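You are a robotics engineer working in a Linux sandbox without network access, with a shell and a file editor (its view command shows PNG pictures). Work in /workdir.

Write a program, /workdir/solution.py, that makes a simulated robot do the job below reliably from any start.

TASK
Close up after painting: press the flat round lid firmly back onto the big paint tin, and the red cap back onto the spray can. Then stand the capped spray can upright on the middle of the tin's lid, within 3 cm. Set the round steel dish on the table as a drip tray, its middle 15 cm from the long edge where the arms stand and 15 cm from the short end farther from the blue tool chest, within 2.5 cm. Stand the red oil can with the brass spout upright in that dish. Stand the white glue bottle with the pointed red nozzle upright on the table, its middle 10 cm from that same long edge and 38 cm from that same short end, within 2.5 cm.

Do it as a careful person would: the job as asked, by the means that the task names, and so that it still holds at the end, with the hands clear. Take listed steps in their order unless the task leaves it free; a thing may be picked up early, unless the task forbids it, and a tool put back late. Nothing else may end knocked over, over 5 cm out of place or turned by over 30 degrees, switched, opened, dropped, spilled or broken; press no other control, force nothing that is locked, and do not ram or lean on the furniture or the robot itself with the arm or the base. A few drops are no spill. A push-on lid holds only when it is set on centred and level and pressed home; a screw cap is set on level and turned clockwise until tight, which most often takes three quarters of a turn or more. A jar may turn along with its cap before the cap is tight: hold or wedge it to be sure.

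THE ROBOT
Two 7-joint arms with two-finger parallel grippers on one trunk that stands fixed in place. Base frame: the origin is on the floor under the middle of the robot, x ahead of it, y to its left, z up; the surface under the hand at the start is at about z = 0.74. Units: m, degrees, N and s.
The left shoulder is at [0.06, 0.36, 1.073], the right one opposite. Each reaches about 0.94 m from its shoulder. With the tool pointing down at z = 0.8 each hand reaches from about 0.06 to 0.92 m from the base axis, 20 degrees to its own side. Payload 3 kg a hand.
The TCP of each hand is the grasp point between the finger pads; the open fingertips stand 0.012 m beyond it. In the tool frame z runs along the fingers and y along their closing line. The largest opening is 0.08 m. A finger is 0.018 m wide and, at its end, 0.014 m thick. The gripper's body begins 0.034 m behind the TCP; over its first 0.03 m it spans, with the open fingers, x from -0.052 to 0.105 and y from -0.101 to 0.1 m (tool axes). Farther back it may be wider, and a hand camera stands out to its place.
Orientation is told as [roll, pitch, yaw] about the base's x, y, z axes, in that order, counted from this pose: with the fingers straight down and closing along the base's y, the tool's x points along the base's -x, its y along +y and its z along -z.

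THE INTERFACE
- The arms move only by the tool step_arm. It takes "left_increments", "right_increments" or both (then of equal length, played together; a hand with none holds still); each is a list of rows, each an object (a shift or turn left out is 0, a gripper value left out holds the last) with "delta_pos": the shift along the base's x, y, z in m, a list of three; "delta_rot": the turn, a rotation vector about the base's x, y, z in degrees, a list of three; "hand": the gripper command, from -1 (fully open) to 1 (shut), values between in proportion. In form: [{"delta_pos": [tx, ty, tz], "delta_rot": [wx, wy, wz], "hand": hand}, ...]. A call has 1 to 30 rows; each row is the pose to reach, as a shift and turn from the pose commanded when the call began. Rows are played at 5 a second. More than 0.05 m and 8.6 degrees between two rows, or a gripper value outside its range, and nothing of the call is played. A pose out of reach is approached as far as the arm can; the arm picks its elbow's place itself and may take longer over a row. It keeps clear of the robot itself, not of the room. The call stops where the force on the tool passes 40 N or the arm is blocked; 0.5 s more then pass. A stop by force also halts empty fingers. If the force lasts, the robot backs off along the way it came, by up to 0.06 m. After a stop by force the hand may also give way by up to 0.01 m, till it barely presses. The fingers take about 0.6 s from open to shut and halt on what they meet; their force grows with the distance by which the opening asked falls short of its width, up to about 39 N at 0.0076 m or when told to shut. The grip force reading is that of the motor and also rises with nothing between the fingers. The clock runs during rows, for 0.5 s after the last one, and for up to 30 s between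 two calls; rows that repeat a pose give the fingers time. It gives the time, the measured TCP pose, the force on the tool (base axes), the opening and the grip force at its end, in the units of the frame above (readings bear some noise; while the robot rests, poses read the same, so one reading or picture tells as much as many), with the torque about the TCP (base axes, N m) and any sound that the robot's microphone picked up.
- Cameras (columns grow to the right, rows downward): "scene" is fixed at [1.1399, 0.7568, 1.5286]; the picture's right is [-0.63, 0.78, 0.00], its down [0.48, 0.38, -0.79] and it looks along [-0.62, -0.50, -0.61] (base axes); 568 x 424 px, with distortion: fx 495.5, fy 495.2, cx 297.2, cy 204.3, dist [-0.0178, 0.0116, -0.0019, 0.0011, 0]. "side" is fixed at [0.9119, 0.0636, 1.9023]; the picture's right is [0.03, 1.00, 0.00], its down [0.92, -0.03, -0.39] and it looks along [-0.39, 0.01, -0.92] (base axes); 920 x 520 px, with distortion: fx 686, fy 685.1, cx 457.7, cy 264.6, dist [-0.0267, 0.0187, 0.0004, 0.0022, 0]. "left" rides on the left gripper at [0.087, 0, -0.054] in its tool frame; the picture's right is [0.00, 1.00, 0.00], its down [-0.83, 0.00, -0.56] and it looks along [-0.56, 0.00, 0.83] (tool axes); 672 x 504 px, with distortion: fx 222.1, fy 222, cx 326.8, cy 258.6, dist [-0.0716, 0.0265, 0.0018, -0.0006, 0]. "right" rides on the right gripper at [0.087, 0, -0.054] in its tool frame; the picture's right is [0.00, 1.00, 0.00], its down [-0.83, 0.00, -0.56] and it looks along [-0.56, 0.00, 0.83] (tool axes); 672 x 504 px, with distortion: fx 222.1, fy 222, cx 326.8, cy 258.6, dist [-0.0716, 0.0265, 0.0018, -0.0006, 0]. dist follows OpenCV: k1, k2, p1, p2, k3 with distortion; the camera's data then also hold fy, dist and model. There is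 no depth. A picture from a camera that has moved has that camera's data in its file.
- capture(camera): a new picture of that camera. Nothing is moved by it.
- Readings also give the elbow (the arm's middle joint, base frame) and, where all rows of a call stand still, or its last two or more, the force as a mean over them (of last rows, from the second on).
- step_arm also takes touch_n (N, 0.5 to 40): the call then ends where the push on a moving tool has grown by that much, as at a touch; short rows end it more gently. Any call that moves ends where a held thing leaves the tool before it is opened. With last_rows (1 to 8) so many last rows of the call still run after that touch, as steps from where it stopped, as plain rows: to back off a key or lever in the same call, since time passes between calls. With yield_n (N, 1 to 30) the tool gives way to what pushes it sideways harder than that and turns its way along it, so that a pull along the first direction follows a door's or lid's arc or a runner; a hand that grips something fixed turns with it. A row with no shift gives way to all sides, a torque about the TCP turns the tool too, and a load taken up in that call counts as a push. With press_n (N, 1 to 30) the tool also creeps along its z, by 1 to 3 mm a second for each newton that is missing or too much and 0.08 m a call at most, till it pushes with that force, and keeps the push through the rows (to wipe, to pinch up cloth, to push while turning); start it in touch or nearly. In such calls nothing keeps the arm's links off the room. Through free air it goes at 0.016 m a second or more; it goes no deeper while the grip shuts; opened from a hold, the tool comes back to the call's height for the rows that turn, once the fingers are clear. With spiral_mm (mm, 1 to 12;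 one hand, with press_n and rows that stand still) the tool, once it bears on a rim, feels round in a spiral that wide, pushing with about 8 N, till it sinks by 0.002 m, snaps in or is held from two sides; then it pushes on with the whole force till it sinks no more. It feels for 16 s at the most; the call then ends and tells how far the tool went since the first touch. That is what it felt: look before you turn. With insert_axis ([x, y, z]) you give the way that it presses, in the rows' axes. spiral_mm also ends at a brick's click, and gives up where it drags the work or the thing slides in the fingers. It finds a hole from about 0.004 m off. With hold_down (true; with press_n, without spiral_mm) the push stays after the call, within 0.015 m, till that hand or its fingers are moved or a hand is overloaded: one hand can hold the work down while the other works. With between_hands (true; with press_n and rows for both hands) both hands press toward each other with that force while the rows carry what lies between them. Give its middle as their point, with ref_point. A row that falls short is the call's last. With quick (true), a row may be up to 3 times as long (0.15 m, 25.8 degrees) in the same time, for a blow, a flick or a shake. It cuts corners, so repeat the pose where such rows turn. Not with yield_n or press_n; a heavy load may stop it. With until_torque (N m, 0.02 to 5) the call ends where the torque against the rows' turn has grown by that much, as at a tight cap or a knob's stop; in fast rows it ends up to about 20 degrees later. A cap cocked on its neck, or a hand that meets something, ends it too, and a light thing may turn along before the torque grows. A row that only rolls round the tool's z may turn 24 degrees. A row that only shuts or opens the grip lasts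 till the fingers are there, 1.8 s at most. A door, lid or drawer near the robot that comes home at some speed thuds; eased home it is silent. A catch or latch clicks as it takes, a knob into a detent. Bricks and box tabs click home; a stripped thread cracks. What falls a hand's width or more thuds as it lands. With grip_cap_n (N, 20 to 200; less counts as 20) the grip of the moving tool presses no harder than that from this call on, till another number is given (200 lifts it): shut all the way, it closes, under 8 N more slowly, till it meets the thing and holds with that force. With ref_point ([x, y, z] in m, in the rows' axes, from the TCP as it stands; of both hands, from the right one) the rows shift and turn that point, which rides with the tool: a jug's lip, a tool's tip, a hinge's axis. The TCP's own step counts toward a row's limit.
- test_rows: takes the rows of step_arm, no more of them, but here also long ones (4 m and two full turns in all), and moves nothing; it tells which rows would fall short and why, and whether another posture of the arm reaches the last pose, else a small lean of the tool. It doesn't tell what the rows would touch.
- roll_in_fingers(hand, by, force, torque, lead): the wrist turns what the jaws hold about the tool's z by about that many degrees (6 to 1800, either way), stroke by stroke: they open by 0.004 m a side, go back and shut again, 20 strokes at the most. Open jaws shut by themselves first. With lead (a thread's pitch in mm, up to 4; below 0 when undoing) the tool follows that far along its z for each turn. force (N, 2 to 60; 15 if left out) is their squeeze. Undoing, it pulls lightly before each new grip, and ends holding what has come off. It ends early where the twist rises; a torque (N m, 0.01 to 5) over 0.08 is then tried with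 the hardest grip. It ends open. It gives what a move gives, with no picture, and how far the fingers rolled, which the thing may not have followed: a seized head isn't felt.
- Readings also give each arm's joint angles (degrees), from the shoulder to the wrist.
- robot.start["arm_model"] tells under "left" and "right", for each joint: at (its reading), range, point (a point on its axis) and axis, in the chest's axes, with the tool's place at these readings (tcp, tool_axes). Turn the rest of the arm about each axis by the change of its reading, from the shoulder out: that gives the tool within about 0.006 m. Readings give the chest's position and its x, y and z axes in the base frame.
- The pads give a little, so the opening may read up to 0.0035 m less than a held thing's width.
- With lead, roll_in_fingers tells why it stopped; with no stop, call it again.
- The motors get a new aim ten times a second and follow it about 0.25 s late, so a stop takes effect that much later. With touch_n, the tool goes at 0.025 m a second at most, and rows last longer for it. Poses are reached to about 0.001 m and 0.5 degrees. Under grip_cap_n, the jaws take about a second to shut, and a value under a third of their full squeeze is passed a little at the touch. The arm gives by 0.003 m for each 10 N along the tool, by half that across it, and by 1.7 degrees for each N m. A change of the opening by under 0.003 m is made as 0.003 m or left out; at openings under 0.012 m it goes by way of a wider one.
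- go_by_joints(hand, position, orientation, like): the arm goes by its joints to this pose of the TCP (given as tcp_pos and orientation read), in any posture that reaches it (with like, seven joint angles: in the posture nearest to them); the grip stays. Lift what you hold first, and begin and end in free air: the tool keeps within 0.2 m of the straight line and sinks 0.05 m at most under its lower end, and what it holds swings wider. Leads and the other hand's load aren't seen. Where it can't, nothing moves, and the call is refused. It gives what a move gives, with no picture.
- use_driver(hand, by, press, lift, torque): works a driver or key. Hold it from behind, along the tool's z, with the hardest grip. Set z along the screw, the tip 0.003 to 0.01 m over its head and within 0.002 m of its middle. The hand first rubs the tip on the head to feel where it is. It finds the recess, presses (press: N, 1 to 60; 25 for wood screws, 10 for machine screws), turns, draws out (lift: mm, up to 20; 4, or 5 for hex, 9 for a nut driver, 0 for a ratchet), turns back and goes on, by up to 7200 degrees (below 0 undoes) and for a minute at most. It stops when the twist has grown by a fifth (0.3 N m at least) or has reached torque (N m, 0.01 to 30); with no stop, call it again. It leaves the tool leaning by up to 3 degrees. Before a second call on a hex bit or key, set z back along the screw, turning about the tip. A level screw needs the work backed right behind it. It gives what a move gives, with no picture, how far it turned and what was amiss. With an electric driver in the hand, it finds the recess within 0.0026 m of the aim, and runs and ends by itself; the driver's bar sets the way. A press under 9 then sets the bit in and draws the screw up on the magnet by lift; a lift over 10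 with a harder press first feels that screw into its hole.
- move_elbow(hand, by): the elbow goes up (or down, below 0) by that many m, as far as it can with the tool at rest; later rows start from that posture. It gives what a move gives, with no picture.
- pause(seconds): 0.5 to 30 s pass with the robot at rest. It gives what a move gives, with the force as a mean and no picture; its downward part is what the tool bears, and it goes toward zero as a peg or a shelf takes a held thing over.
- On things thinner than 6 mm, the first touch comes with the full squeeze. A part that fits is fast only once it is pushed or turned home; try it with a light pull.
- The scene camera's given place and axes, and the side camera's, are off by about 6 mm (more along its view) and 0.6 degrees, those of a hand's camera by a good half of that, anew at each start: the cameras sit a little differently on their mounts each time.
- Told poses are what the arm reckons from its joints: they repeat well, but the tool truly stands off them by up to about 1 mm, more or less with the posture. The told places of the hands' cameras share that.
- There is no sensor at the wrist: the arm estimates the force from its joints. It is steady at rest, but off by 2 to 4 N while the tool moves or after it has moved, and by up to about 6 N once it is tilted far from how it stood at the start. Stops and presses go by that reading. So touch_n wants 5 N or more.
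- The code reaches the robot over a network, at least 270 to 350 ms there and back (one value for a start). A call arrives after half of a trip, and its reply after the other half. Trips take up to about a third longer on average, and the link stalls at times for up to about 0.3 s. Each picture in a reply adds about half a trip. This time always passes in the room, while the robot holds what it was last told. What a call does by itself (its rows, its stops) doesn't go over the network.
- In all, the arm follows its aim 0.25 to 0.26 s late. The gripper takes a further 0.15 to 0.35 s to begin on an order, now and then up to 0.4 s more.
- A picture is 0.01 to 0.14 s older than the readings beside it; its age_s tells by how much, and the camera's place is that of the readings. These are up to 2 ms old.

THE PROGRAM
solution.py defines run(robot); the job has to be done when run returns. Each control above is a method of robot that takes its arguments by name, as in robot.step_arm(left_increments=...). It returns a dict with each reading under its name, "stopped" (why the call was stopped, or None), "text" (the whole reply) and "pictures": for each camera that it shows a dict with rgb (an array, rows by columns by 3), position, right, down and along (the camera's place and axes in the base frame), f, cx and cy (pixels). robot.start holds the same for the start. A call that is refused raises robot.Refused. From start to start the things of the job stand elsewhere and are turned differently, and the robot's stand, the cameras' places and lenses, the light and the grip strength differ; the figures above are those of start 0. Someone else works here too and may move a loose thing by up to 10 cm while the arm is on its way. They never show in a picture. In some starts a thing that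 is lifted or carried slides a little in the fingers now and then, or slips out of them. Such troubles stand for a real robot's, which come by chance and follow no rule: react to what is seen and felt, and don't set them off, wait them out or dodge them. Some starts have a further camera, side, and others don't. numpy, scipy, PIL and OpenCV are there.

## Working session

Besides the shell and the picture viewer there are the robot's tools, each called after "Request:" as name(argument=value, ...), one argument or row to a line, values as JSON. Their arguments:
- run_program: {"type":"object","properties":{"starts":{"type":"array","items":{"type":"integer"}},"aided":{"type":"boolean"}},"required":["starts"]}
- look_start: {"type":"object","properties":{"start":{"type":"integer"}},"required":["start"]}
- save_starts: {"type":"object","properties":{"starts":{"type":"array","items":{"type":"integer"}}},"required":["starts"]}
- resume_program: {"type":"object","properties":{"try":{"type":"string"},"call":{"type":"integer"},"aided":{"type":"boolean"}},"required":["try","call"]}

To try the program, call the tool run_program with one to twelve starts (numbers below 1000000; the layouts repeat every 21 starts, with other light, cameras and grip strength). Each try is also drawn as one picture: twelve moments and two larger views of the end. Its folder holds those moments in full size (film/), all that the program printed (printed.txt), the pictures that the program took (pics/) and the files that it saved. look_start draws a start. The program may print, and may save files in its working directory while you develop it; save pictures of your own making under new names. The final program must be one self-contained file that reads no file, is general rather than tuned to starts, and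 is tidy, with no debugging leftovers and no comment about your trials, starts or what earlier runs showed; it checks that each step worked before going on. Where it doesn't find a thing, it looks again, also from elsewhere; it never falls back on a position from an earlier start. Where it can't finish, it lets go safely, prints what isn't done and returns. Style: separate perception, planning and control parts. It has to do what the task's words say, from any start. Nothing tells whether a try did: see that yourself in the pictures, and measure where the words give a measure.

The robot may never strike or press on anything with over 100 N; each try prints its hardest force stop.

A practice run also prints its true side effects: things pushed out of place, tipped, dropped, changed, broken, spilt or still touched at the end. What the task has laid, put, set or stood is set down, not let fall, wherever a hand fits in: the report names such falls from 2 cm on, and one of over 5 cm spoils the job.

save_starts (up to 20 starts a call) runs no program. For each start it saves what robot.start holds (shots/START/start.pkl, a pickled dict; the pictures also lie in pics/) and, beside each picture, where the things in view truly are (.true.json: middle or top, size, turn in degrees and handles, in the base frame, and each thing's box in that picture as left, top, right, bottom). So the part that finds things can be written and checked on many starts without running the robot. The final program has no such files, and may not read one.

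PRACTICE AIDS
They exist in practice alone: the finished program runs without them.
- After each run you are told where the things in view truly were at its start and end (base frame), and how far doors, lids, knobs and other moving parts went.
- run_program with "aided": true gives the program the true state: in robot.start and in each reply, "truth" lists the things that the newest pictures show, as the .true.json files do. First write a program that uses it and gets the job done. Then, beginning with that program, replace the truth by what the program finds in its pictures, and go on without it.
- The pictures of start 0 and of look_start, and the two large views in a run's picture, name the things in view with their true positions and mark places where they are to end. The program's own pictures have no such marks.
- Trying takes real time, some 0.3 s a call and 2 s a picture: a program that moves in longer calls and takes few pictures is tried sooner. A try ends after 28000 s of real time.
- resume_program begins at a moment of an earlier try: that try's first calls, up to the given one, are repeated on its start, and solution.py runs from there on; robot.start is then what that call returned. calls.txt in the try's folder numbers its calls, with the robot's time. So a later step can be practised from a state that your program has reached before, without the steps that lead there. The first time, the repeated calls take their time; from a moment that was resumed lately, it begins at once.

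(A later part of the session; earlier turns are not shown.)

```bash
cd /workdir/dev; ls; wc -l src/*; cat mk.sh; cat deaf.py; cat drop.py
```

```text
cover.py
cs.py
deaf.py
drop.py
ds.py
e1.py
e2.py
e3.py
e4.py
e5.py
ed.py
ev.py
fake.py
j6.py
kin0.py
last.sh
lg.py
lib0.py
lidlog.py
lidonly.py
mc.py
mk.sh
mk_aided.sh
mont.py
moved.py
noside.py
post.py
post2.py
prof.py
prof2.py
pv.py
r74.py
replay.py
s0.py
s1.py
s2.py
s3.py
s4.py
s5.py
s6.py
s7.py
s8.py
s9.py
say.txt
slides.py
slipstat.py
solution_029.py
spy.py
src
src_aided
t1.py
t2.py
tr.py
truth.py
v
vw.py
x1.py
x2.py
xlib.py
  184 src/a_shapes.py
  599 src/b_see.py
  485 src/c_plan.py
  203 src/d_control.py
  500 src/e_job.py
 1971 total
#!/bin/bash
# mk.sh [extra files...]: build solution.py
cd /workdir/dev; cat src/a_shapes.py src/b_see.py src/c_plan.py src/d_control.py src/e_job.py "$@" > ../solution.py; python3 -m pyflakes ../solution.py 2>/dev/null | head; python3 -c "exec(open('/workdir/solution.py').read())"; wc -l ../solution.py


# ---------------- harness: miss the cap's snap, knock the glue over
def DROP_NAMES(rng): return [('glue',),('cap','glue')][rng.integers(2)]
_heard=Link.heard
def heard(self,sound):
    if sound=='snap' and 'closed tin' in JOB.world.things and DROP and DROP.setdefault('deaf',bool(DROP['rng'].integers(2))): return 0
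    return _heard(self,sound)
Link.heard=heard


# ---------------- harness: knock things over on purpose
_pick=Job.pick; DROP={}
def pick(self,name,goal):
    arm=_pick(self,name,goal)
    if not DROP:
        rng=np.random.default_rng(int(self.link.robot.start['pictures']['scene']['rgb'].sum())); DROP['rng']=rng
        DROP['names']=list(DROP_NAMES(rng))
    if name in DROP['names']:
        DROP['names'].remove(name); rng=DROP['rng']
        arm.shift((0.09 if name=='cap' else 0.05)*UP)
        for _ in range(200):
            way=rng.uniform(0,360); ang={'cap':65,'oil':55}.get(name,32)
            pose=swung(arm.aim,arm.aim[:3],ang*heading(way)); t=arm.load.carried_to(pose)
            room,clear=self.planner.survey(arm.hand,np.array([pose,(pose+arm.aim)/2]),0.08,arm.load)
            lie=np.array([t.foot+k*unit(t.axis*(1-UP)) for k in np.linspace(0,0.06 if name=='cap' else 0.2,5)])
            if room.min()>5 and clear.min()>0.01 and np.minimum(*self.world.table.measure(lie)).min()>0.04: break
        arm.move(pose); print('DROP',name,round(way))
        arm.set_gap(0.08); raise Slipped('dropped on purpose')
    return arm
Job.pick=pick
def DROP_NAMES(rng): return [('capped can',),('cap','glue'),('capped can','glue'),('oil',)][rng.integers(4)]
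```

```bash
cd /workdir/dev; cat src/e_job.py
```

```text
# ======================================================================================
# The job
# ======================================================================================

# The steps in their order, by the thing that each one moves.
STEPS = {
    "lid": "press the lid onto the paint tin",
    "cap": "press the cap onto the spray can",
    "capped can": "stand the capped spray can on the tin's lid",
    "dish": "set the dish in its place",
    "oil": "stand the oil can in the dish",
    "glue": "stand the glue bottle in its place",
}
CLOSED_BY = {"lid": "closed tin", "cap": "capped can"}
TABLE_PLACES = {"dish": (0.15, 0.15), "glue": (0.10, 0.38)}
NEAR_ENOUGH = {"capped can": 0.02, "dish": 0.016, "oil": 0.022, "glue": 0.016}
MAX_ATTEMPTS, MAX_HINDRANCES = 8, 4
HOVER = 0.08
# How high over its support a thing is held while the cameras check both.
CHECK_HEIGHT = {"can": 0.07, "closed tin": 0.04, "dish": 0.055, "table": 0.03}

PARK = {"left": np.array([0.43, 0.76, 1.14, 0, 0, -35]), "right": np.array([0.43, -0.76, 1.14, 0, 0, 45])}
# Pairs of poses, left and right, from which the hands' cameras see the table from all sides.
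SURVEY = np.array([((0.46, 0.25, 1.09, 0, 20, 0), (0.42, -0.30, 1.06, 0, 20, 0)),
                   ((0.68, 0.24, 1.09, 0, -5, 40), (0.62, -0.34, 1.06, 0, 0, 55)),
                   ((0.66, 0.46, 1.09, 0, 10, -25), (0.64, -0.08, 1.08, 0, 5, 0)),
                   ((0.52, 0.48, 1.06, 0, 0, -75), (0.48, -0.02, 1.08, 0, 10, -55))])


def needed_for(name):
    """The things that a step works on: the one it moves, and the one that it goes on."""
    return {name, SEATS[name][0]} if name in SEATS else {name}


class Job:
    """Takes the steps in their order, checks each one, and takes again whatever has not worked."""

    def __init__(self, robot):
        self.link = Link(robot)
        self.world = World()
        self.planner = Planner(robot.start, self.world)
        self.arms = {hand: Arm(self.link, hand) for hand in HANDS}
        self.cameras = {name: Camera() for name in (*HANDS, *robot.start["pictures"])}
        self.fixed_cameras = [name for name in self.cameras if name not in HANDS]
        self.grip = None
        self.fallen, self.abandoned = set(), set()
        self.hindrances = 0

    # ---- The order of work ----

    def do(self):
        self.survey()
        attempts = dict.fromkeys(STEPS, 0)
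        for _ in range(3):
            while name := next((name for name in self.workable() if attempts[name] < MAX_ATTEMPTS), None):
                attempts[name] += 1
                self.attempt(self.take_step, name)
            if self.attempt(self.inspect) and not self.workable():
                return

    def attempt(self, action, *arguments):
        try:
            self.find_lost_things()
            action(*arguments)
            return True
        except Trouble as trouble:
            print(f"Trouble: {trouble}")
            self.hindrances += isinstance(trouble, Hindered)
            with contextlib.suppress(Trouble):
                self.recover(trouble)
        if self.hindrances >= MAX_HINDRANCES:
            raise Trouble("the arms keep being stopped on their way")
        return False

    def goal(self, name):
        if name in TABLE_PLACES:
            return Goal(self.world.table.place(*TABLE_PLACES[name]))
        return Goal(self.world.seat(name), SEATS[name][0], self.goal("glue").foot if name == "oil" else None)

    def is_done(self, name):
        things = self.world.things
        if name in CLOSED_BY:
            return CLOSED_BY[name] in self.world.obstacles
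        if not needed_for(name) <= things.keys() or name in self.fallen or self.holder(name):
            return False
        return things[name].tilt < 5 and np.linalg.norm(things[name].foot - self.goal(name).foot) < NEAR_ENOUGH[name]

    def undone(self):
        return [name for name in STEPS if not self.is_done(name)]

    def workable(self):
        """The steps not done whose things have not been given up for lost."""
        return [name for name in self.undone() if not needed_for(name) & self.abandoned]

    def holder(self, name):
        return next((arm for arm in self.arms.values() if arm.load and arm.load.name == name), None)

    def take_step(self, name):
        if not self.holder(name):
            self.empty_hands()
        if name == "lid":
            self.close_tin()
        elif name == "cap":
            self.cap_can()
        elif not self.is_done(name):
            self.leave(self.bring(name, lambda: self.goal(name)))

    def inspect(self):
        """Take the hands clear and see that everything is still where it was left."""
        self.empty_hands()
        self.park()
        self.world.refresh(self.look(*self.cameras), list(self.world.things))

    def recover(self, trouble):
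        """Bring what is known about the hands' loads up to date after trouble."""
        if self.link.heard("pop"):
            self.note_pop()
        for arm in self.arms.values():
            if arm.load and (isinstance(trouble, Slipped) or not self.grip.holds(arm.gap)):
                self.note_fall(arm)
        if self.holder("cap") and "can" in self.world.lost:
            self.look_under_cap(self.holder("cap"))
        if isinstance(trouble, (Hindered, NoWay)):
            self.empty_hands()
            self.park()

    def note_fall(self, arm):
        self.world.note_standing(arm.load.carried_to(arm.pose))
        self.world.lose(arm.load.name)
        self.fallen.add(arm.load.name)
        arm.release(self.grip.opening)
        arm.shift(0.05 * UP)
        self.link.call("pause", seconds=2)
        if self.link.heard("pop"):
            self.note_pop()

    def look_under_cap(self, arm):
        """See whether the lifted cap is on after all, and has taken the can along."""
        load = Thing("can", arm.load.point(0, -CAN_SHOULDER), arm.load.axes)
        can = load.carried_to(arm.pose)
        if self.world.adopt([self.world.refined(self.look(arm.hand, *self.fixed_cameras), can, LOOSE)], 0.6):
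            self.world.join("capped can", "can", "cap")
            arm.load = replace(load, name="capped can")

    def note_pop(self):
        """The cap has come off the can; a hand that held them may still hold one of the two."""
        self.link.sounds.clear()
        arm = self.holder("capped can")
        if arm:
            self.world.note_standing(arm.load.carried_to(arm.pose))
        self.world.split("capped can", "can", "cap")
        if arm:
            name, height = ("cap", CAN_SHOULDER) if np.linalg.norm(arm.load.foot) > CAN_SHOULDER else ("can", 0)
            arm.load = Thing(name, arm.load.point(0, height), arm.load.axes)
            self.world.believe(arm.load.carried_to(arm.pose))

    # ---- Looking ----

    def look(self, *cameras):
        robot = np.vstack([self.planner.arms[hand].body_balls(np.radians(arm.reading("joint angles")), arm.gap)
                           for hand, arm in self.arms.items()])
        return [View(self.link.picture(name), self.cameras[name], name in HANDS, robot) for name in cameras]

    def survey(self):
        """Look the table over, and again from other poses while something is missing."""
        views = []
        for rise, turn in ((0, 0), (0.06, 30), (0.06, -30)):
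            for poses in SURVEY + [0, 0, rise, 0, 0, turn]:
                move_together(self.link, dict(zip(self.arms.values(), poses)))
                views += self.look(*HANDS)
            move_together(self.link, {arm: PARK[hand] for hand, arm in self.arms.items()})
            views += self.look(*self.fixed_cameras)
            if self.world.discover(views):
                break
        if self.world.table is None:
            raise Trouble("the table's edges or the blue tool chest were not found")

    def watch(self, arm, *focus):
        """Look with this arm's camera and the fixed ones, and bring what is known up to date.

        It is trouble if a thing in focus is gone. Returns whether the arm's load was measured.
        """
        views = self.look(*([arm.hand] if arm else []), *self.fixed_cameras)
        held = arm.load.name if arm and arm.load else None
        if held:
            self.world.believe(arm.load.carried_to(arm.pose))
        measured = held in focus and self.world.refresh_held(views, held, arm.pose)
        if measured:
            arm.load = self.world.things[held].relative_to(arm.pose)
        self.world.refresh(views, focus, held)
        return measured

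    def look_round(self, place):
        """Views of a place from several sides, taken with the nearest free hand."""
        arm = min((arm for arm in self.arms.values() if not arm.load),
                  key=lambda arm: level_distance(place, self.planner.arms[arm.hand].shoulder))
        views = []
        for pose in self.planner.lookouts(arm.hand, place):
            with contextlib.suppress(NoWay):
                self.reach_for(arm, pose, FULL_GAP)
                views += self.look(arm.hand)
        self.park()
        return views + self.look(*self.fixed_cameras)

    def find_lost_things(self):
        """Look from where the hands are, then from all round; a quick look or a wide search must be surer."""
        for name in sorted(self.world.lost.keys() - self.abandoned, key=lambda name: (name in SEATS, name)):
            place = self.world.lost[name].foot
            nearest = min(HANDS, key=lambda hand: level_distance(self.arms[hand].aim, place))
            if not self.world.seek(self.look(nearest, *self.fixed_cameras), name, 0.25, 1.2):
                self.empty_hands()
                views = self.look_round(place)
                if not (self.world.seek(views, name, 0.25, 1.0) or self.world.seek(views, name, 0.75, 1.3)):
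                    print(f"The {name} is nowhere to be seen.")
                    self.abandoned.add(name)

    # ---- Getting about ----

    def park(self, but=None):
        for hand, arm in self.arms.items():
            if arm is not but and level_distance(arm.aim, PARK[hand]) > 0.02:
                self.go(arm, PARK[hand])

    def go(self, arm, pose, gap=None, ignore=(), may_unwind=True):
        """Take a clear route to the pose; an arm that runs into its joints' ends is unwound and goes on."""
        try:
            arm.move(self.planner.route(arm.hand, arm.aim, pose, max(arm.gap, gap or 0), arm.load, ignore), gap=gap)
        except FellShort:
            if not may_unwind:
                raise
            free = self.planner.unwinding(arm.hand, arm.aim, arm.reading("joint angles"), arm.gap, arm.load)
            arm.take_posture(free, self.planner.arms[arm.hand].posture(free))
            self.go(arm, pose, gap, ignore, may_unwind=False)

    def travel(self, arm, pose, gap=None, ignore=()):
        self.park(but=arm)
        self.go(arm, pose, gap, ignore)

    def reach_for(self, arm, pose, gap):
        """Take an empty hand to a new place of work, in the posture that the planner reckons with."""
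        kinematics = self.planner.arms[arm.hand]
        if np.abs(arm.reading("joint angles") - kinematics.posture(pose))[:3].max() > 35:
            self.travel(arm, kinematics.ready_pose(pose), gap)
            with contextlib.suppress(Trouble):
                arm.take_posture(arm.aim, kinematics.posture(arm.aim))
        self.travel(arm, pose, gap)

    # ---- Picking up and setting down ----

    def close_on(self, arm, thing, grip):
        arm.set_gap(0)
        if not grip.holds(arm.gap):
            gap = arm.gap
            arm.set_gap(grip.opening)
            raise Trouble(f"the fingers shut to {1000 * gap:.0f} mm, which is no hold on the {thing.name}")
        arm.load, self.grip = thing.relative_to(arm.pose), grip

    def pick(self, name, goal):
        """Take hold of a thing in a way that suits its goal. Returns the arm."""
        for _ in range(4):
            transfer = self.planner.transfer(self.world.thing(name), goal())
            if transfer is None:
                self.make_room(name, goal())
                raise Trouble(f"no hand has room to move the {name}")
            arm, planned = self.arms[transfer.hand], transfer.grip.pose
            self.reach_for(arm, shifted(planned, HOVER * UP), transfer.grip.opening)
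            self.watch(arm, name)
            thing = self.world.thing(name)
            grip = min(grips_on(thing), key=lambda grip: pose_distance(grip.pose, planned))
            if pose_distance(grip.pose, planned) < 0.025 and level_distance(grip.pose, planned) < 0.008:
                arm.move([shifted(grip.pose, rise * UP) for rise in (HOVER, HOVER / 2)], STEADY)
                self.watch(arm, name)
                if level_distance(self.world.thing(name).foot, thing.foot) < 0.006:
                    self.grasp(arm, thing, grip)
                    return arm
        raise Trouble(f"the {name} does not stay in one place")

    def grasp(self, arm, thing, grip):
        try:
            if arm.feel(grip.pose, 0.005) and pose_distance(arm.aim, grip.pose) > 0.008:
                arm.shift(HOVER / 2 * UP)
                raise Trouble(f"the hand met something on its way down to the {thing.name}")
            self.close_on(arm, thing, grip)
        except Trouble:
            self.planner.failed_grips.append(grip)
            raise

    def bring(self, name, goal):
        """Carry a thing to its goal, which may move meanwhile, and lower it till it rests. Returns the arm."""
        arm = self.holder(name) or self.pick(name, goal)
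        hover = CHECK_HEIGHT[goal().support]
        for _ in range(4):
            cost, planned = self.planner.best_place(arm.hand, arm.aim, arm.load, self.grip.opening, goal())
            if not np.isfinite(cost):
                raise NoWay(f"the {arm.hand} hand has no room to set the {name} down")
            self.travel(arm, shifted(planned, hover * UP))
            undone = self.undone()
            doubt = 0.015 if self.watch(arm, name, goal().support) else 0.04
            if self.undone() != undone:
                raise Trouble("something that was in its place has been moved")
            place = placing(planned, arm.load, goal().foot)
            if level_distance(place, planned) < 0.015:
                break
        else:
            raise Trouble(f"the place for the {name} keeps changing")
        arm.move(shifted(place, hover * UP))
        if not arm.feel(shifted(place, -0.015 * UP), 0.003) or arm.aim[2] > place[2] + doubt:
            arm.move(shifted(place, hover * UP))
            raise Trouble(f"the {name} did not come to rest at the height of its place")
        return arm

    def let_go(self, arm):
        """Open the fingers on a thing that stands, and draw the hand up."""
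        thing = arm.load.carried_to(arm.pose)
        self.world.note_standing(thing)
        self.fallen.discard(thing.name)
        arm.release(self.grip.opening)
        arm.shift(HOVER * UP, STEADY)

    def leave(self, arm):
        name = arm.load.name
        self.let_go(arm)
        self.watch(arm, name)

    def spare_goal(self, name, *keep_free):
        keep_free = [*keep_free, *(self.goal(name).foot for name in TABLE_PLACES)]
        return self.planner.spare_place(self.world.thing(name), keep_free)

    def set_aside(self, name):
        spare = self.spare_goal(name)
        self.leave(self.bring(name, lambda: spare))

    def make_room(self, name, goal):
        """Move a thing that can't be taken to its goal to a roomier place, or what is in its way; else look again."""
        thing = self.world.thing(name)
        for mover in filter(None, (self.planner.in_the_way(thing, goal), thing)):
            spare = self.spare_goal(mover.name, goal.foot, mover.foot)
            if self.planner.transfer(mover, spare):
                self.leave(self.bring(mover.name, lambda: spare))
                return
        self.world.refresh(self.look_round(thing.foot), [name])

    def put_down(self, arm):
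        """Lower the load, if there is one, onto what is right below it."""
        if arm.load:
            height = arm.load.carried_to(arm.aim).foot[2] - TABLE_Z
            if arm.feel(shifted(arm.aim, -(height + 0.02) * UP), 0.005):
                self.let_go(arm)

    def empty_hands(self):
        for arm in self.arms.values():
            try:
                if arm.load and arm.load.name == "lid":
                    self.lay_lid(arm, self.grip.pose)
                elif arm.load:
                    self.set_aside(arm.load.name)
            except (Hindered, NoWay):
                self.put_down(arm)
                raise

    def give_up(self):
        """Set down whatever is still held, and take the hands clear."""
        put_downs = [functools.partial(self.put_down, arm) for arm in self.arms.values()]
        for action in (self.empty_hands, *put_downs, self.park):
            with contextlib.suppress(Trouble):
                action()

    # ---- The cap ----

    def cap_can(self):
        if self.world.thing("can").tilt > 5:
            self.empty_hands()
            self.set_aside("can")
        arm = self.bring("cap", lambda: self.goal("cap"))
        for force in (22, 30):
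            arm.bear_down(force, 1.6)
            if self.link.heard("snap"):
                self.let_go(arm)
                self.world.join("capped can", "can", "cap")
                return
        arm.shift(0.06 * UP)
        raise Trouble("the cap did not snap on")

    # ---- The lid ----

    def close_tin(self):
        """The lid is too flat to grip where it lies: slide it over the table's edge and pinch it there."""
        arm = self.arms["left" if self.world.table.along[1] > 0 else "right"]
        if not arm.load and level_distance(self.world.thing("lid").foot, self.world.seat("lid")) > TIN_RADIUS:
            self.drag_lid(arm)
            self.pinch_lid(arm)
        if arm.load:
            self.carry_lid(arm)
        self.press_lid(arm)

    def fingertip_pose(self, arm, place, gap, ignore):
        """A pose with the fingertips just over a place."""
        poses = np.array([np.r_[place + 0.024 * UP, 0, -lean, yaw] for yaw in YAWS for lean in (0, 10, 20, 30, 42)])
        return self.planner.best_pose(arm.hand, poses, gap, -poses[:, 4] / 15, ignore)

    def drag_lid(self, arm):
        gap, ignore = 0.04, ("lid", "table")
        pose = self.fingertip_pose(arm, self.world.thing("lid").foot, gap, ignore)
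        self.reach_for(arm, shifted(pose, HOVER * UP), gap)
        path = None
        for _ in range(8):
            self.watch(arm, "lid")
            lid, table = self.world.thing("lid"), self.world.table
            near = path is not None and level_distance(lid.foot, path[-1]) < 0.04
            path = path[-1:] if near else self.planner.lid_ledge(arm.hand, lid)
            slide = (path[0] - lid.foot) * (1 - UP)
            if len(path) == 1 and abs(slide @ table.inward) < 0.005 and abs(slide @ table.along) < 0.03:
                return
            lead = min(0.03, 0.1 * np.linalg.norm(slide)) * unit(slide) + 0.01 * table.inward
            pose = self.fingertip_pose(arm, lid.foot + lead, gap, ignore)
            self.travel(arm, pose, gap, ("lid",))
            arm.feel(shifted(pose, -0.016 * UP), 0.003)
            arm.bear_down(10, 0.6, slide + 0.15 * (slide @ table.along) * table.along, GENTLE)
            self.world.note_standing(Thing("lid", lid.foot + 0.9 * slide))
            arm.shift(0.09 * UP)
        raise Trouble("the lid did not slide to the table's edge")

    def pinch_lid(self, arm):
        lid = self.world.thing("lid")
        pinch = self.planner.best_pose(arm.hand, self.planner.lid_pinches(arm.hand, lid.foot), 0.03,
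                                       np.array([0, 0, 0.2]), ("lid", "table"), (0, 0.1, 0.2))
        ahead = tool_axes(pinch)[:, 2]
        self.travel(arm, shifted(pinch, -0.055 * ahead), 0.03)
        self.watch(None)
        if level_distance(self.world.thing("lid").foot, lid.foot) > 0.01:
            raise Trouble("the lid has been moved")
        arm.move(shifted(pinch, -0.026 * ahead), GENTLE)
        arm.feel(pinch, 0.005)
        try:
            self.close_on(arm, lid, Grip(pinch, 0.025, LID_HEIGHT))
        except Trouble:
            arm.shift(-0.055 * ahead, GENTLE)
            raise

    def carry_lid(self, arm):
        for _ in range(4):
            self.travel(arm, shifted(self.planner.lid_laying(arm.hand, arm.load), 0.03 * UP))
            tin = self.world.thing("tin")
            self.watch(arm)
            if self.world.thing("tin") is tin:
                self.lay_lid(arm, shifted(arm.aim, -0.03 * UP))
                return
        raise Trouble("the tin does not stay in one place")

    def lay_lid(self, arm, pose):
        self.travel(arm, shifted(pose, 0.008 * UP))
        arm.feel(shifted(pose, 0.0005 * UP))
        self.world.note_standing(arm.load.carried_to(arm.pose))
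        arm.release(self.grip.opening)
        arm.shift(-0.035 * tool_axes(pose)[:, 2], GENTLE)

    def seat_lid(self, arm):
        """With shut fingers, slide the lid into its seat on the tin. Returns the pose over its middle."""
        for _ in range(6):
            seat = self.world.seat("lid")
            pose = self.fingertip_pose(arm, seat + LID_HEIGHT * UP, 0, ("lid", "tin"))
            self.reach_for(arm, shifted(pose, 0.07 * UP), 0)
            self.watch(arm, "lid")
            slide = (seat - self.world.thing("lid").foot) * (1 - UP)
            if level_distance(seat, self.world.seat("lid")) > 0:
                continue
            if np.linalg.norm(slide) > TIN_RADIUS:
                raise Trouble("the lid is not on the tin")
            if np.linalg.norm(slide) < 0.0027 or self.link.heard("snap"):
                break
            inside_rim = shifted(pose, -0.063 * unit(slide))
            arm.move([shifted(inside_rim, 0.02 * UP), inside_rim])
            arm.feel(shifted(inside_rim, -0.02 * UP))
            arm.rub(8, slide + min(0.002, 0.3 * np.linalg.norm(slide)) * unit(slide))
            self.world.note_standing(Thing("lid", seat))
            arm.shift(0.015 * UP)
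        return pose

    def press_lid(self, arm):
        pose = self.seat_lid(arm)
        arm.move(pose)
        arm.feel(shifted(pose, -0.02 * UP))
        arm.press_home((15, 25, 30, 33, 35, 37))
        arm.shift(HOVER * UP)
        if not self.link.heard("snap"):
            self.world.refresh(self.look_round(pose[:3]), ("tin", "lid"))
            raise Trouble("the lid did not snap home")
        self.link.sounds.clear()
        self.world.join("closed tin", "tin", "lid")


def run(robot):
    job = Job(robot)
    try:
        job.do()
    except Exception as trouble:  # Whatever ends the job, the hands are to be emptied safely.
        print(f"Trouble: {trouble}")
    job.give_up()
    for name in job.undone():
        print(f"Not done: {STEPS[name]}.")
```

```bash
cd /workdir/dev; cat src/a_shapes.py src/d_control.py
```

```text
"""Close up after painting.

The file has five parts: the shapes of the things, perception, planning, control, and the job
that ties them together. Lengths are in metres and angles in degrees, in the robot's base frame.

A tool pose is six numbers: x, y, z, a lean (rotation vector about x and y) away from pointing
straight down, and a yaw that follows the lean. A thing that is carried with a constant lean
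therefore stays upright.
"""
import contextlib
import functools
import itertools
from dataclasses import dataclass, field, replace

import cv2
import numpy as np
from scipy import ndimage
from scipy.optimize import least_squares
from scipy.spatial.transform import Rotation

# ======================================================================================
# Shapes
# ======================================================================================

TABLE_Z = 0.74
UP = np.array([0.0, 0.0, 1.0])
TOOL_DOWN = np.diag([-1.0, 1.0, -1.0])
HANDS = ("left", "right")
FINGERTIP = 0.012
FULL_GAP = 0.08

TIN_RADIUS, TIN_HEIGHT = 0.074, 0.157
LID_RADIUS, LID_HEIGHT = 0.0735, 0.0035
CAP_RADIUS, CAP_HEIGHT = 0.033, 0.051
CAN_RADIUS, CAN_SHOULDER = 0.033, 0.148
DISH_RADIUS, DISH_HEIGHT, DISH_FLOOR = 0.075, 0.042, 0.014

# Each thing as a stack of drums on its axis: (radius, from height, to height).
DRUMS = {
    "tin": [(TIN_RADIUS, 0.0, TIN_HEIGHT)],
    "lid": [(LID_RADIUS, 0.0, LID_HEIGHT)],
    "closed tin": [(TIN_RADIUS, 0.0, TIN_HEIGHT + LID_HEIGHT)],
    "cap": [(CAP_RADIUS, 0.0, CAP_HEIGHT)],
    "can": [(CAN_RADIUS, 0.0, 0.155), (0.017, 0.155, 0.179)],
    "capped can": [(CAN_RADIUS, 0.0, CAN_SHOULDER + CAP_HEIGHT)],
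    "dish": [(DISH_RADIUS, 0.0, DISH_HEIGHT)],
    "oil": [(0.039, 0.0, 0.075), (0.03, 0.075, 0.09), (0.02, 0.09, 0.113)],
    "glue": [(0.033, 0.0, 0.11), (0.024, 0.11, 0.125), (0.0145, 0.125, 0.15), (0.006, 0.15, 0.175)],
}
# The oil can's thin parts, as (distance toward the spout's tip, height).
SPOUT = np.array([(0, 0.13), (0.006, 0.143), (0.019, 0.159), (0.04, 0.174), (0.075, 0.183), (0.115, 0.182)])
HANDLE = np.array([(-0.019, 0.104), (-0.055, 0.1), (-0.063, 0.088), (-0.063, 0.028), (-0.039, 0.016)])
LEVER = np.array([(0, 0.122), (-0.03, 0.128), (-0.062, 0.115)])
# What the task puts on what: the support, the height of the seat on it, and the seat's radius.
SEATS = {
    "lid": ("tin", TIN_HEIGHT - 0.001, 0.07),
    "cap": ("can", CAN_SHOULDER, 0.01),
    "capped can": ("closed tin", TIN_HEIGHT + LID_HEIGHT, 0.07),
    "oil": ("dish", DISH_FLOOR, 0.03),
}


class Trouble(Exception):
    """A step did not go as planned; the message says what was seen or felt."""


def unit(vector):
    return vector / np.maximum(np.linalg.norm(vector, axis=-1, keepdims=True), 1e-12)


def heading(degrees):
    """The level unit vector at this angle from the base's x."""
    angle = np.radians(degrees)
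    return np.stack([np.cos(angle), np.sin(angle), np.zeros_like(angle)], axis=-1)


def bearing(vector):
    return np.degrees(np.arctan2(vector[..., 1], vector[..., 0]))


def level_distance(a, b):
    return np.linalg.norm(a[..., :2] - b[..., :2], axis=-1)


def turned(rotation_vector):
    return Rotation.from_rotvec(rotation_vector, degrees=True).as_matrix()


def all_round(step):
    """Turns about z, step degrees apart, all the way round."""
    return turned(np.outer(np.arange(0, 360, step), UP))


def tool_axes(pose):
    """The tool's axes, as columns, for one pose or for rows of poses."""
    angles = np.asarray(pose, float)[..., 3:]
    return turned(angles * UP) @ turned(angles * (1 - UP)) @ TOOL_DOWN


def pose_of(position, axes, near_yaw):
    """The inverse of tool_axes; of the yaws a full turn apart, the one nearest to near_yaw."""
    turn = Rotation.from_matrix(axes @ TOOL_DOWN)
    _, _, z, w = turn.as_quat()
    yaw = near_yaw + (2 * np.degrees(np.arctan2(z, w)) - near_yaw + 180) % 360 - 180
    lean = (Rotation.from_euler("z", -yaw, degrees=True) * turn).as_rotvec(degrees=True)
    return np.r_[position, lean[:2], yaw]


def shifted(pose, shift):
    return pose + np.r_[shift, 0.0, 0.0, 0.0]


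def swung(pose, pivot, rotation_vector):
    turn = turned(rotation_vector)
    return pose_of(pivot + turn @ (pose[:3] - pivot), turn @ tool_axes(pose), pose[5])


def at_height(place, z):
    place = np.array(place, float)
    place[..., 2] = z
    return place


def radius_of(name):
    return DRUMS[name][0][0]


@dataclass(frozen=True, eq=False)
class Thing:
    """Where a thing is: the middle of its foot, and its axes (x toward a spout, z along its axis)."""
    name: str
    foot: np.ndarray
    axes: np.ndarray = field(default_factory=lambda: np.eye(3))

    @property
    def axis(self):
        return self.axes[:, 2]

    @property
    def tilt(self):
        return float(np.degrees(np.arccos(np.clip(self.axes[2, 2], -1, 1))))

    @property
    def righting(self):
        """The rotation vector that stands the thing upright."""
        return unit(np.cross(self.axis, UP)) * self.tilt

    def point(self, ahead, height):
        return self.foot + np.multiply.outer(ahead, self.axes[:, 0]) + np.multiply.outer(height, self.axis)

    def rods(self):
        """The thing as cylinders: (one end, the other end, radius)."""
        rods = [(self.point(0, low), self.point(0, high), radius) for radius, low, high in DRUMS[self.name]]
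        if self.name == "oil":
            for line, radius in ((SPOUT, 0.005), (HANDLE, 0.007), (LEVER, 0.007)):
                ends = self.point(*line.T)
                rods += [(a, b, radius) for a, b in zip(ends, ends[1:])]
        return rods

    def relative_to(self, pose):
        """The thing in the frame of a tool at this pose."""
        axes = tool_axes(pose)
        return Thing(self.name, (self.foot - pose[:3]) @ axes, axes.T @ self.axes)

    def carried_to(self, pose):
        """The inverse of relative_to."""
        axes = tool_axes(pose)
        return Thing(self.name, pose[:3] + axes @ self.foot, axes @ self.axes)


@dataclass(frozen=True, eq=False)
class Table:
    """The corner that the task measures from, and the ways in from the long edge and the short end."""
    corner: np.ndarray
    inward: np.ndarray
    along: np.ndarray

    def place(self, from_edge, from_end):
        return self.corner + np.multiply.outer(from_edge, self.inward) + np.multiply.outer(from_end, self.along)

    def measure(self, points):
        return (points - self.corner) @ self.inward, (points - self.corner) @ self.along


# ======================================================================================
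# Control
# ======================================================================================

MAX_ROWS = 30
BRISK, STEADY, GENTLE, CREEP = 0.045, 0.028, 0.012, 0.002  # metres a row
TOUCH_N = 6.0
ARM_GIVE = np.array([0.0002, 0.0002, 0.0004])  # metres a newton


class Slipped(Trouble):
    """What the hand held has left it."""


class Hindered(Trouble):
    """A hand was stopped in what should be free air."""


class FellShort(Hindered):
    """The arm could not follow its path any farther."""


class Link:
    """The line to the robot: keeps the latest readings, and what was heard."""

    def __init__(self, robot):
        self.robot = robot
        self.readings = robot.start
        self.sounds = []

    def call(self, control, **arguments):
        try:
            reply = getattr(self.robot, control)(**arguments)
        except self.robot.Refused as refusal:
            raise Trouble(f"{control} was refused: {refusal}") from refusal
        if "left_tcp_pos" in reply:
            self.readings = reply
        self.sounds += [line for line in reply["text"].splitlines() if line.startswith("heard")]
        return reply

    def heard(self, sound):
        return sum(sound in line for line in self.sounds)

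    def picture(self, camera):
        return self.call("capture", camera=camera)["pictures"][camera]


def eased_shares(length, pace):
    """Shares of a path for successive rows: none longer than pace, and shorter ones at both ends."""
    for count in itertools.count(1):
        rank = np.arange(1, count + 1)
        steps = np.minimum(pace, 0.011 * np.minimum(rank, rank[::-1]) - 0.004)
        if steps.sum() >= length:
            return np.cumsum(steps) / steps.sum()


class Arm:
    """Moves one hand, and keeps track of its commanded pose and of what it holds."""

    def __init__(self, link, hand):
        self.link, self.hand = link, hand
        self.load = None
        self.aim = np.zeros(6)
        self.aim = self.pose

    def reading(self, name):
        return np.array(self.link.readings[f"{self.hand}_{name}"])

    @property
    def gap(self):
        return float(self.reading("finger_gap"))

    @property
    def pose(self):
        """The measured pose, with its yaw counted on from the commanded one."""
        turn = Rotation.from_euler("xyz", self.reading("orientation"), degrees=True).as_matrix()
        return pose_of(self.reading("tcp_pos"), turn @ TOOL_DOWN, self.aim[5])

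    def rows(self, poses, gap=None):
        turns = Rotation.from_matrix(tool_axes(poses) @ tool_axes(self.aim).T).as_rotvec(degrees=True)
        grip = {} if gap is None else {"hand": float(np.clip(1 - 2 * gap / FULL_GAP, -1, 1))}
        return [{"delta_pos": (pose - self.aim)[:3].tolist(), "delta_rot": turn.tolist(), **grip}
                for pose, turn in zip(poses, turns)]

    def settle(self, poses, reply, yielded=False):
        """Note where a call has left the commanded pose."""
        self.aim = poses[len(poses) // 2]
        miss = np.abs(self.pose - poses[-1])
        astray = reply["stopped"] or yielded or miss[:3].max() > 0.004 or miss[3:].max() > 2
        self.aim = self.pose if astray else poses[-1]

    def play(self, poses, gap=None, **options):
        """One call. Returns why it was stopped, or None."""
        reply = self.link.call("step_arm", **{f"{self.hand}_increments": self.rows(poses, gap)}, **options)
        self.settle(poses, reply, "press_n" in options)
        if self.load and "held thing left" in (reply["stopped"] or ""):
            raise Slipped(f"the {self.load.name} left the {self.hand} hand")
        if self.load and self.link.heard("pop"):
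            raise Trouble("a cap was heard to pop off")
        return reply["stopped"]

    def follow(self, waypoints, pace, gap=None, **options):
        """Go along the waypoints in as few calls as will do. Returns why it was stopped, or None."""
        path = np.vstack([self.aim, waypoints])
        length = path_length(path)[-1]
        turn = np.abs(np.diff(path[:, 3:], axis=0)).sum()
        calls = 1
        while len(eased_shares(length / calls, pace)) > MAX_ROWS or min(turn, length / calls / SWEEP) >= 170:
            calls += 1
        for call in range(calls):
            poses = spread(path, (call + eased_shares(length / calls, pace)) / calls)
            stopped = self.play(poses, gap, **options)
            if stopped:
                return stopped
            self.check_arrival(poses[-1], 0.03)
        return None

    def check_arrival(self, goal, tolerance):
        if pose_distance(self.aim, goal) > tolerance:
            raise FellShort(f"the {self.hand} hand fell short of {np.round(goal[:3], 2)}")

    def move(self, waypoints, pace=None, gap=None):
        """Go through free air; being stopped or falling short is trouble."""
        path = np.vstack([self.aim, waypoints])
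        stopped = self.follow(waypoints, pace or (GENTLE if self.load else BRISK), gap)
        if not stopped and pose_distance(self.aim, path[-1]) > 0.003:
            stopped = self.follow(path[-1], GENTLE)
        if stopped:
            self.back_off(path)
            raise Hindered(stopped)
        self.check_arrival(path[-1], 0.015)

    def back_off(self, path):
        """Go some way back along the path on which the hand was stopped."""
        trail = spread(path, np.linspace(0, 1, 200))
        trail = trail[np.argmin([pose_distance(pose, self.aim) for pose in trail])::-1]
        self.follow(trail[path_length(trail) < 0.08], GENTLE)

    def shift(self, by, pace=None, gap=None):
        self.move(shifted(self.aim, by), pace, gap)

    def feel(self, goal, pace=CREEP, force=TOUCH_N):
        """Go toward goal until something is touched. Returns whether something was."""
        return bool(self.follow(goal, pace, touch_n=force))

    def set_gap(self, gap):
        self.play(np.array([self.aim]), gap)

    def release(self, gap):
        self.load = None
        self.set_gap(gap)

    def bear_down(self, force, seconds=0.8, slide=np.zeros(3), pace=CREEP):
        """Push straight down with this force, and then slide on while still pushing."""
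        shares = np.zeros(round(seconds * 5))
        if slide.any():
            shares = np.r_[shares, eased_shares(np.linalg.norm(slide), pace), 1.0]
        start = self.aim
        for first in range(0, len(shares), MAX_ROWS):
            poses = np.array([shifted(start, share * slide) for share in shares[first:first + MAX_ROWS]])
            if self.play(at_height(poses, self.aim[2]), press_n=force, insert_axis=[0, 0, -1]):
                break

    def rub(self, force, slide):
        """From a touch, sink until the push is about this force, and slide on at that height."""
        pressed = shifted(self.aim, -max(0.0, force - self.reading("ft_force")[2]) * ARM_GIVE * UP)
        self.follow([pressed, shifted(pressed, slide)], CREEP)

    def press_home(self, forces):
        """From a touch, push straight down with each force in turn until a snap is heard; then ease off."""
        rest, total, snaps = self.reading("ft_force") * (1 - UP), np.zeros(3), self.link.heard("snap")
        for force in forces:
            step = (self.reading("ft_force") - rest - force * UP) * ARM_GIVE
            shares = np.r_[eased_shares(np.linalg.norm(step), CREEP), 1.0]
            rows = [{"delta_pos": (share * step).tolist()} for share in shares]
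            stopped = self.link.call("step_arm", **{f"{self.hand}_increments": rows})["stopped"]
            total = np.zeros(3) if stopped else total + step
            if stopped:
                self.aim = self.pose
            if stopped or self.link.heard("snap") > snaps:
                break
        self.aim = shifted(self.aim, total)

    def take_posture(self, pose, joints):
        """Go by the joints to this pose, with the joints as near to these as may be."""
        orientation = Rotation.from_matrix(tool_axes(pose) @ TOOL_DOWN).as_euler("xyz", degrees=True)
        self.settle([pose], self.link.call("go_by_joints", hand=self.hand, position=pose[:3].tolist(),
                                           orientation=orientation.tolist(), like=joints.tolist()))


def move_together(link, goals):
    """Move several empty hands at once, each straight to its pose."""
    paths = {arm: np.array([arm.aim, goal]) for arm, goal in goals.items()}
    shares = eased_shares(max(path_length(path)[-1] for path in paths.values()), BRISK)
    for part in np.array_split(shares, -(-len(shares) // 20)):
        poses = {arm: spread(path, part) for arm, path in paths.items()}
        reply = link.call("step_arm", **{f"{arm.hand}_increments": arm.rows(poses[arm]) for arm in poses})
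        for arm in poses:
            arm.settle(poses[arm], reply)
        if reply["stopped"]:
            raise Hindered(reply["stopped"])
```

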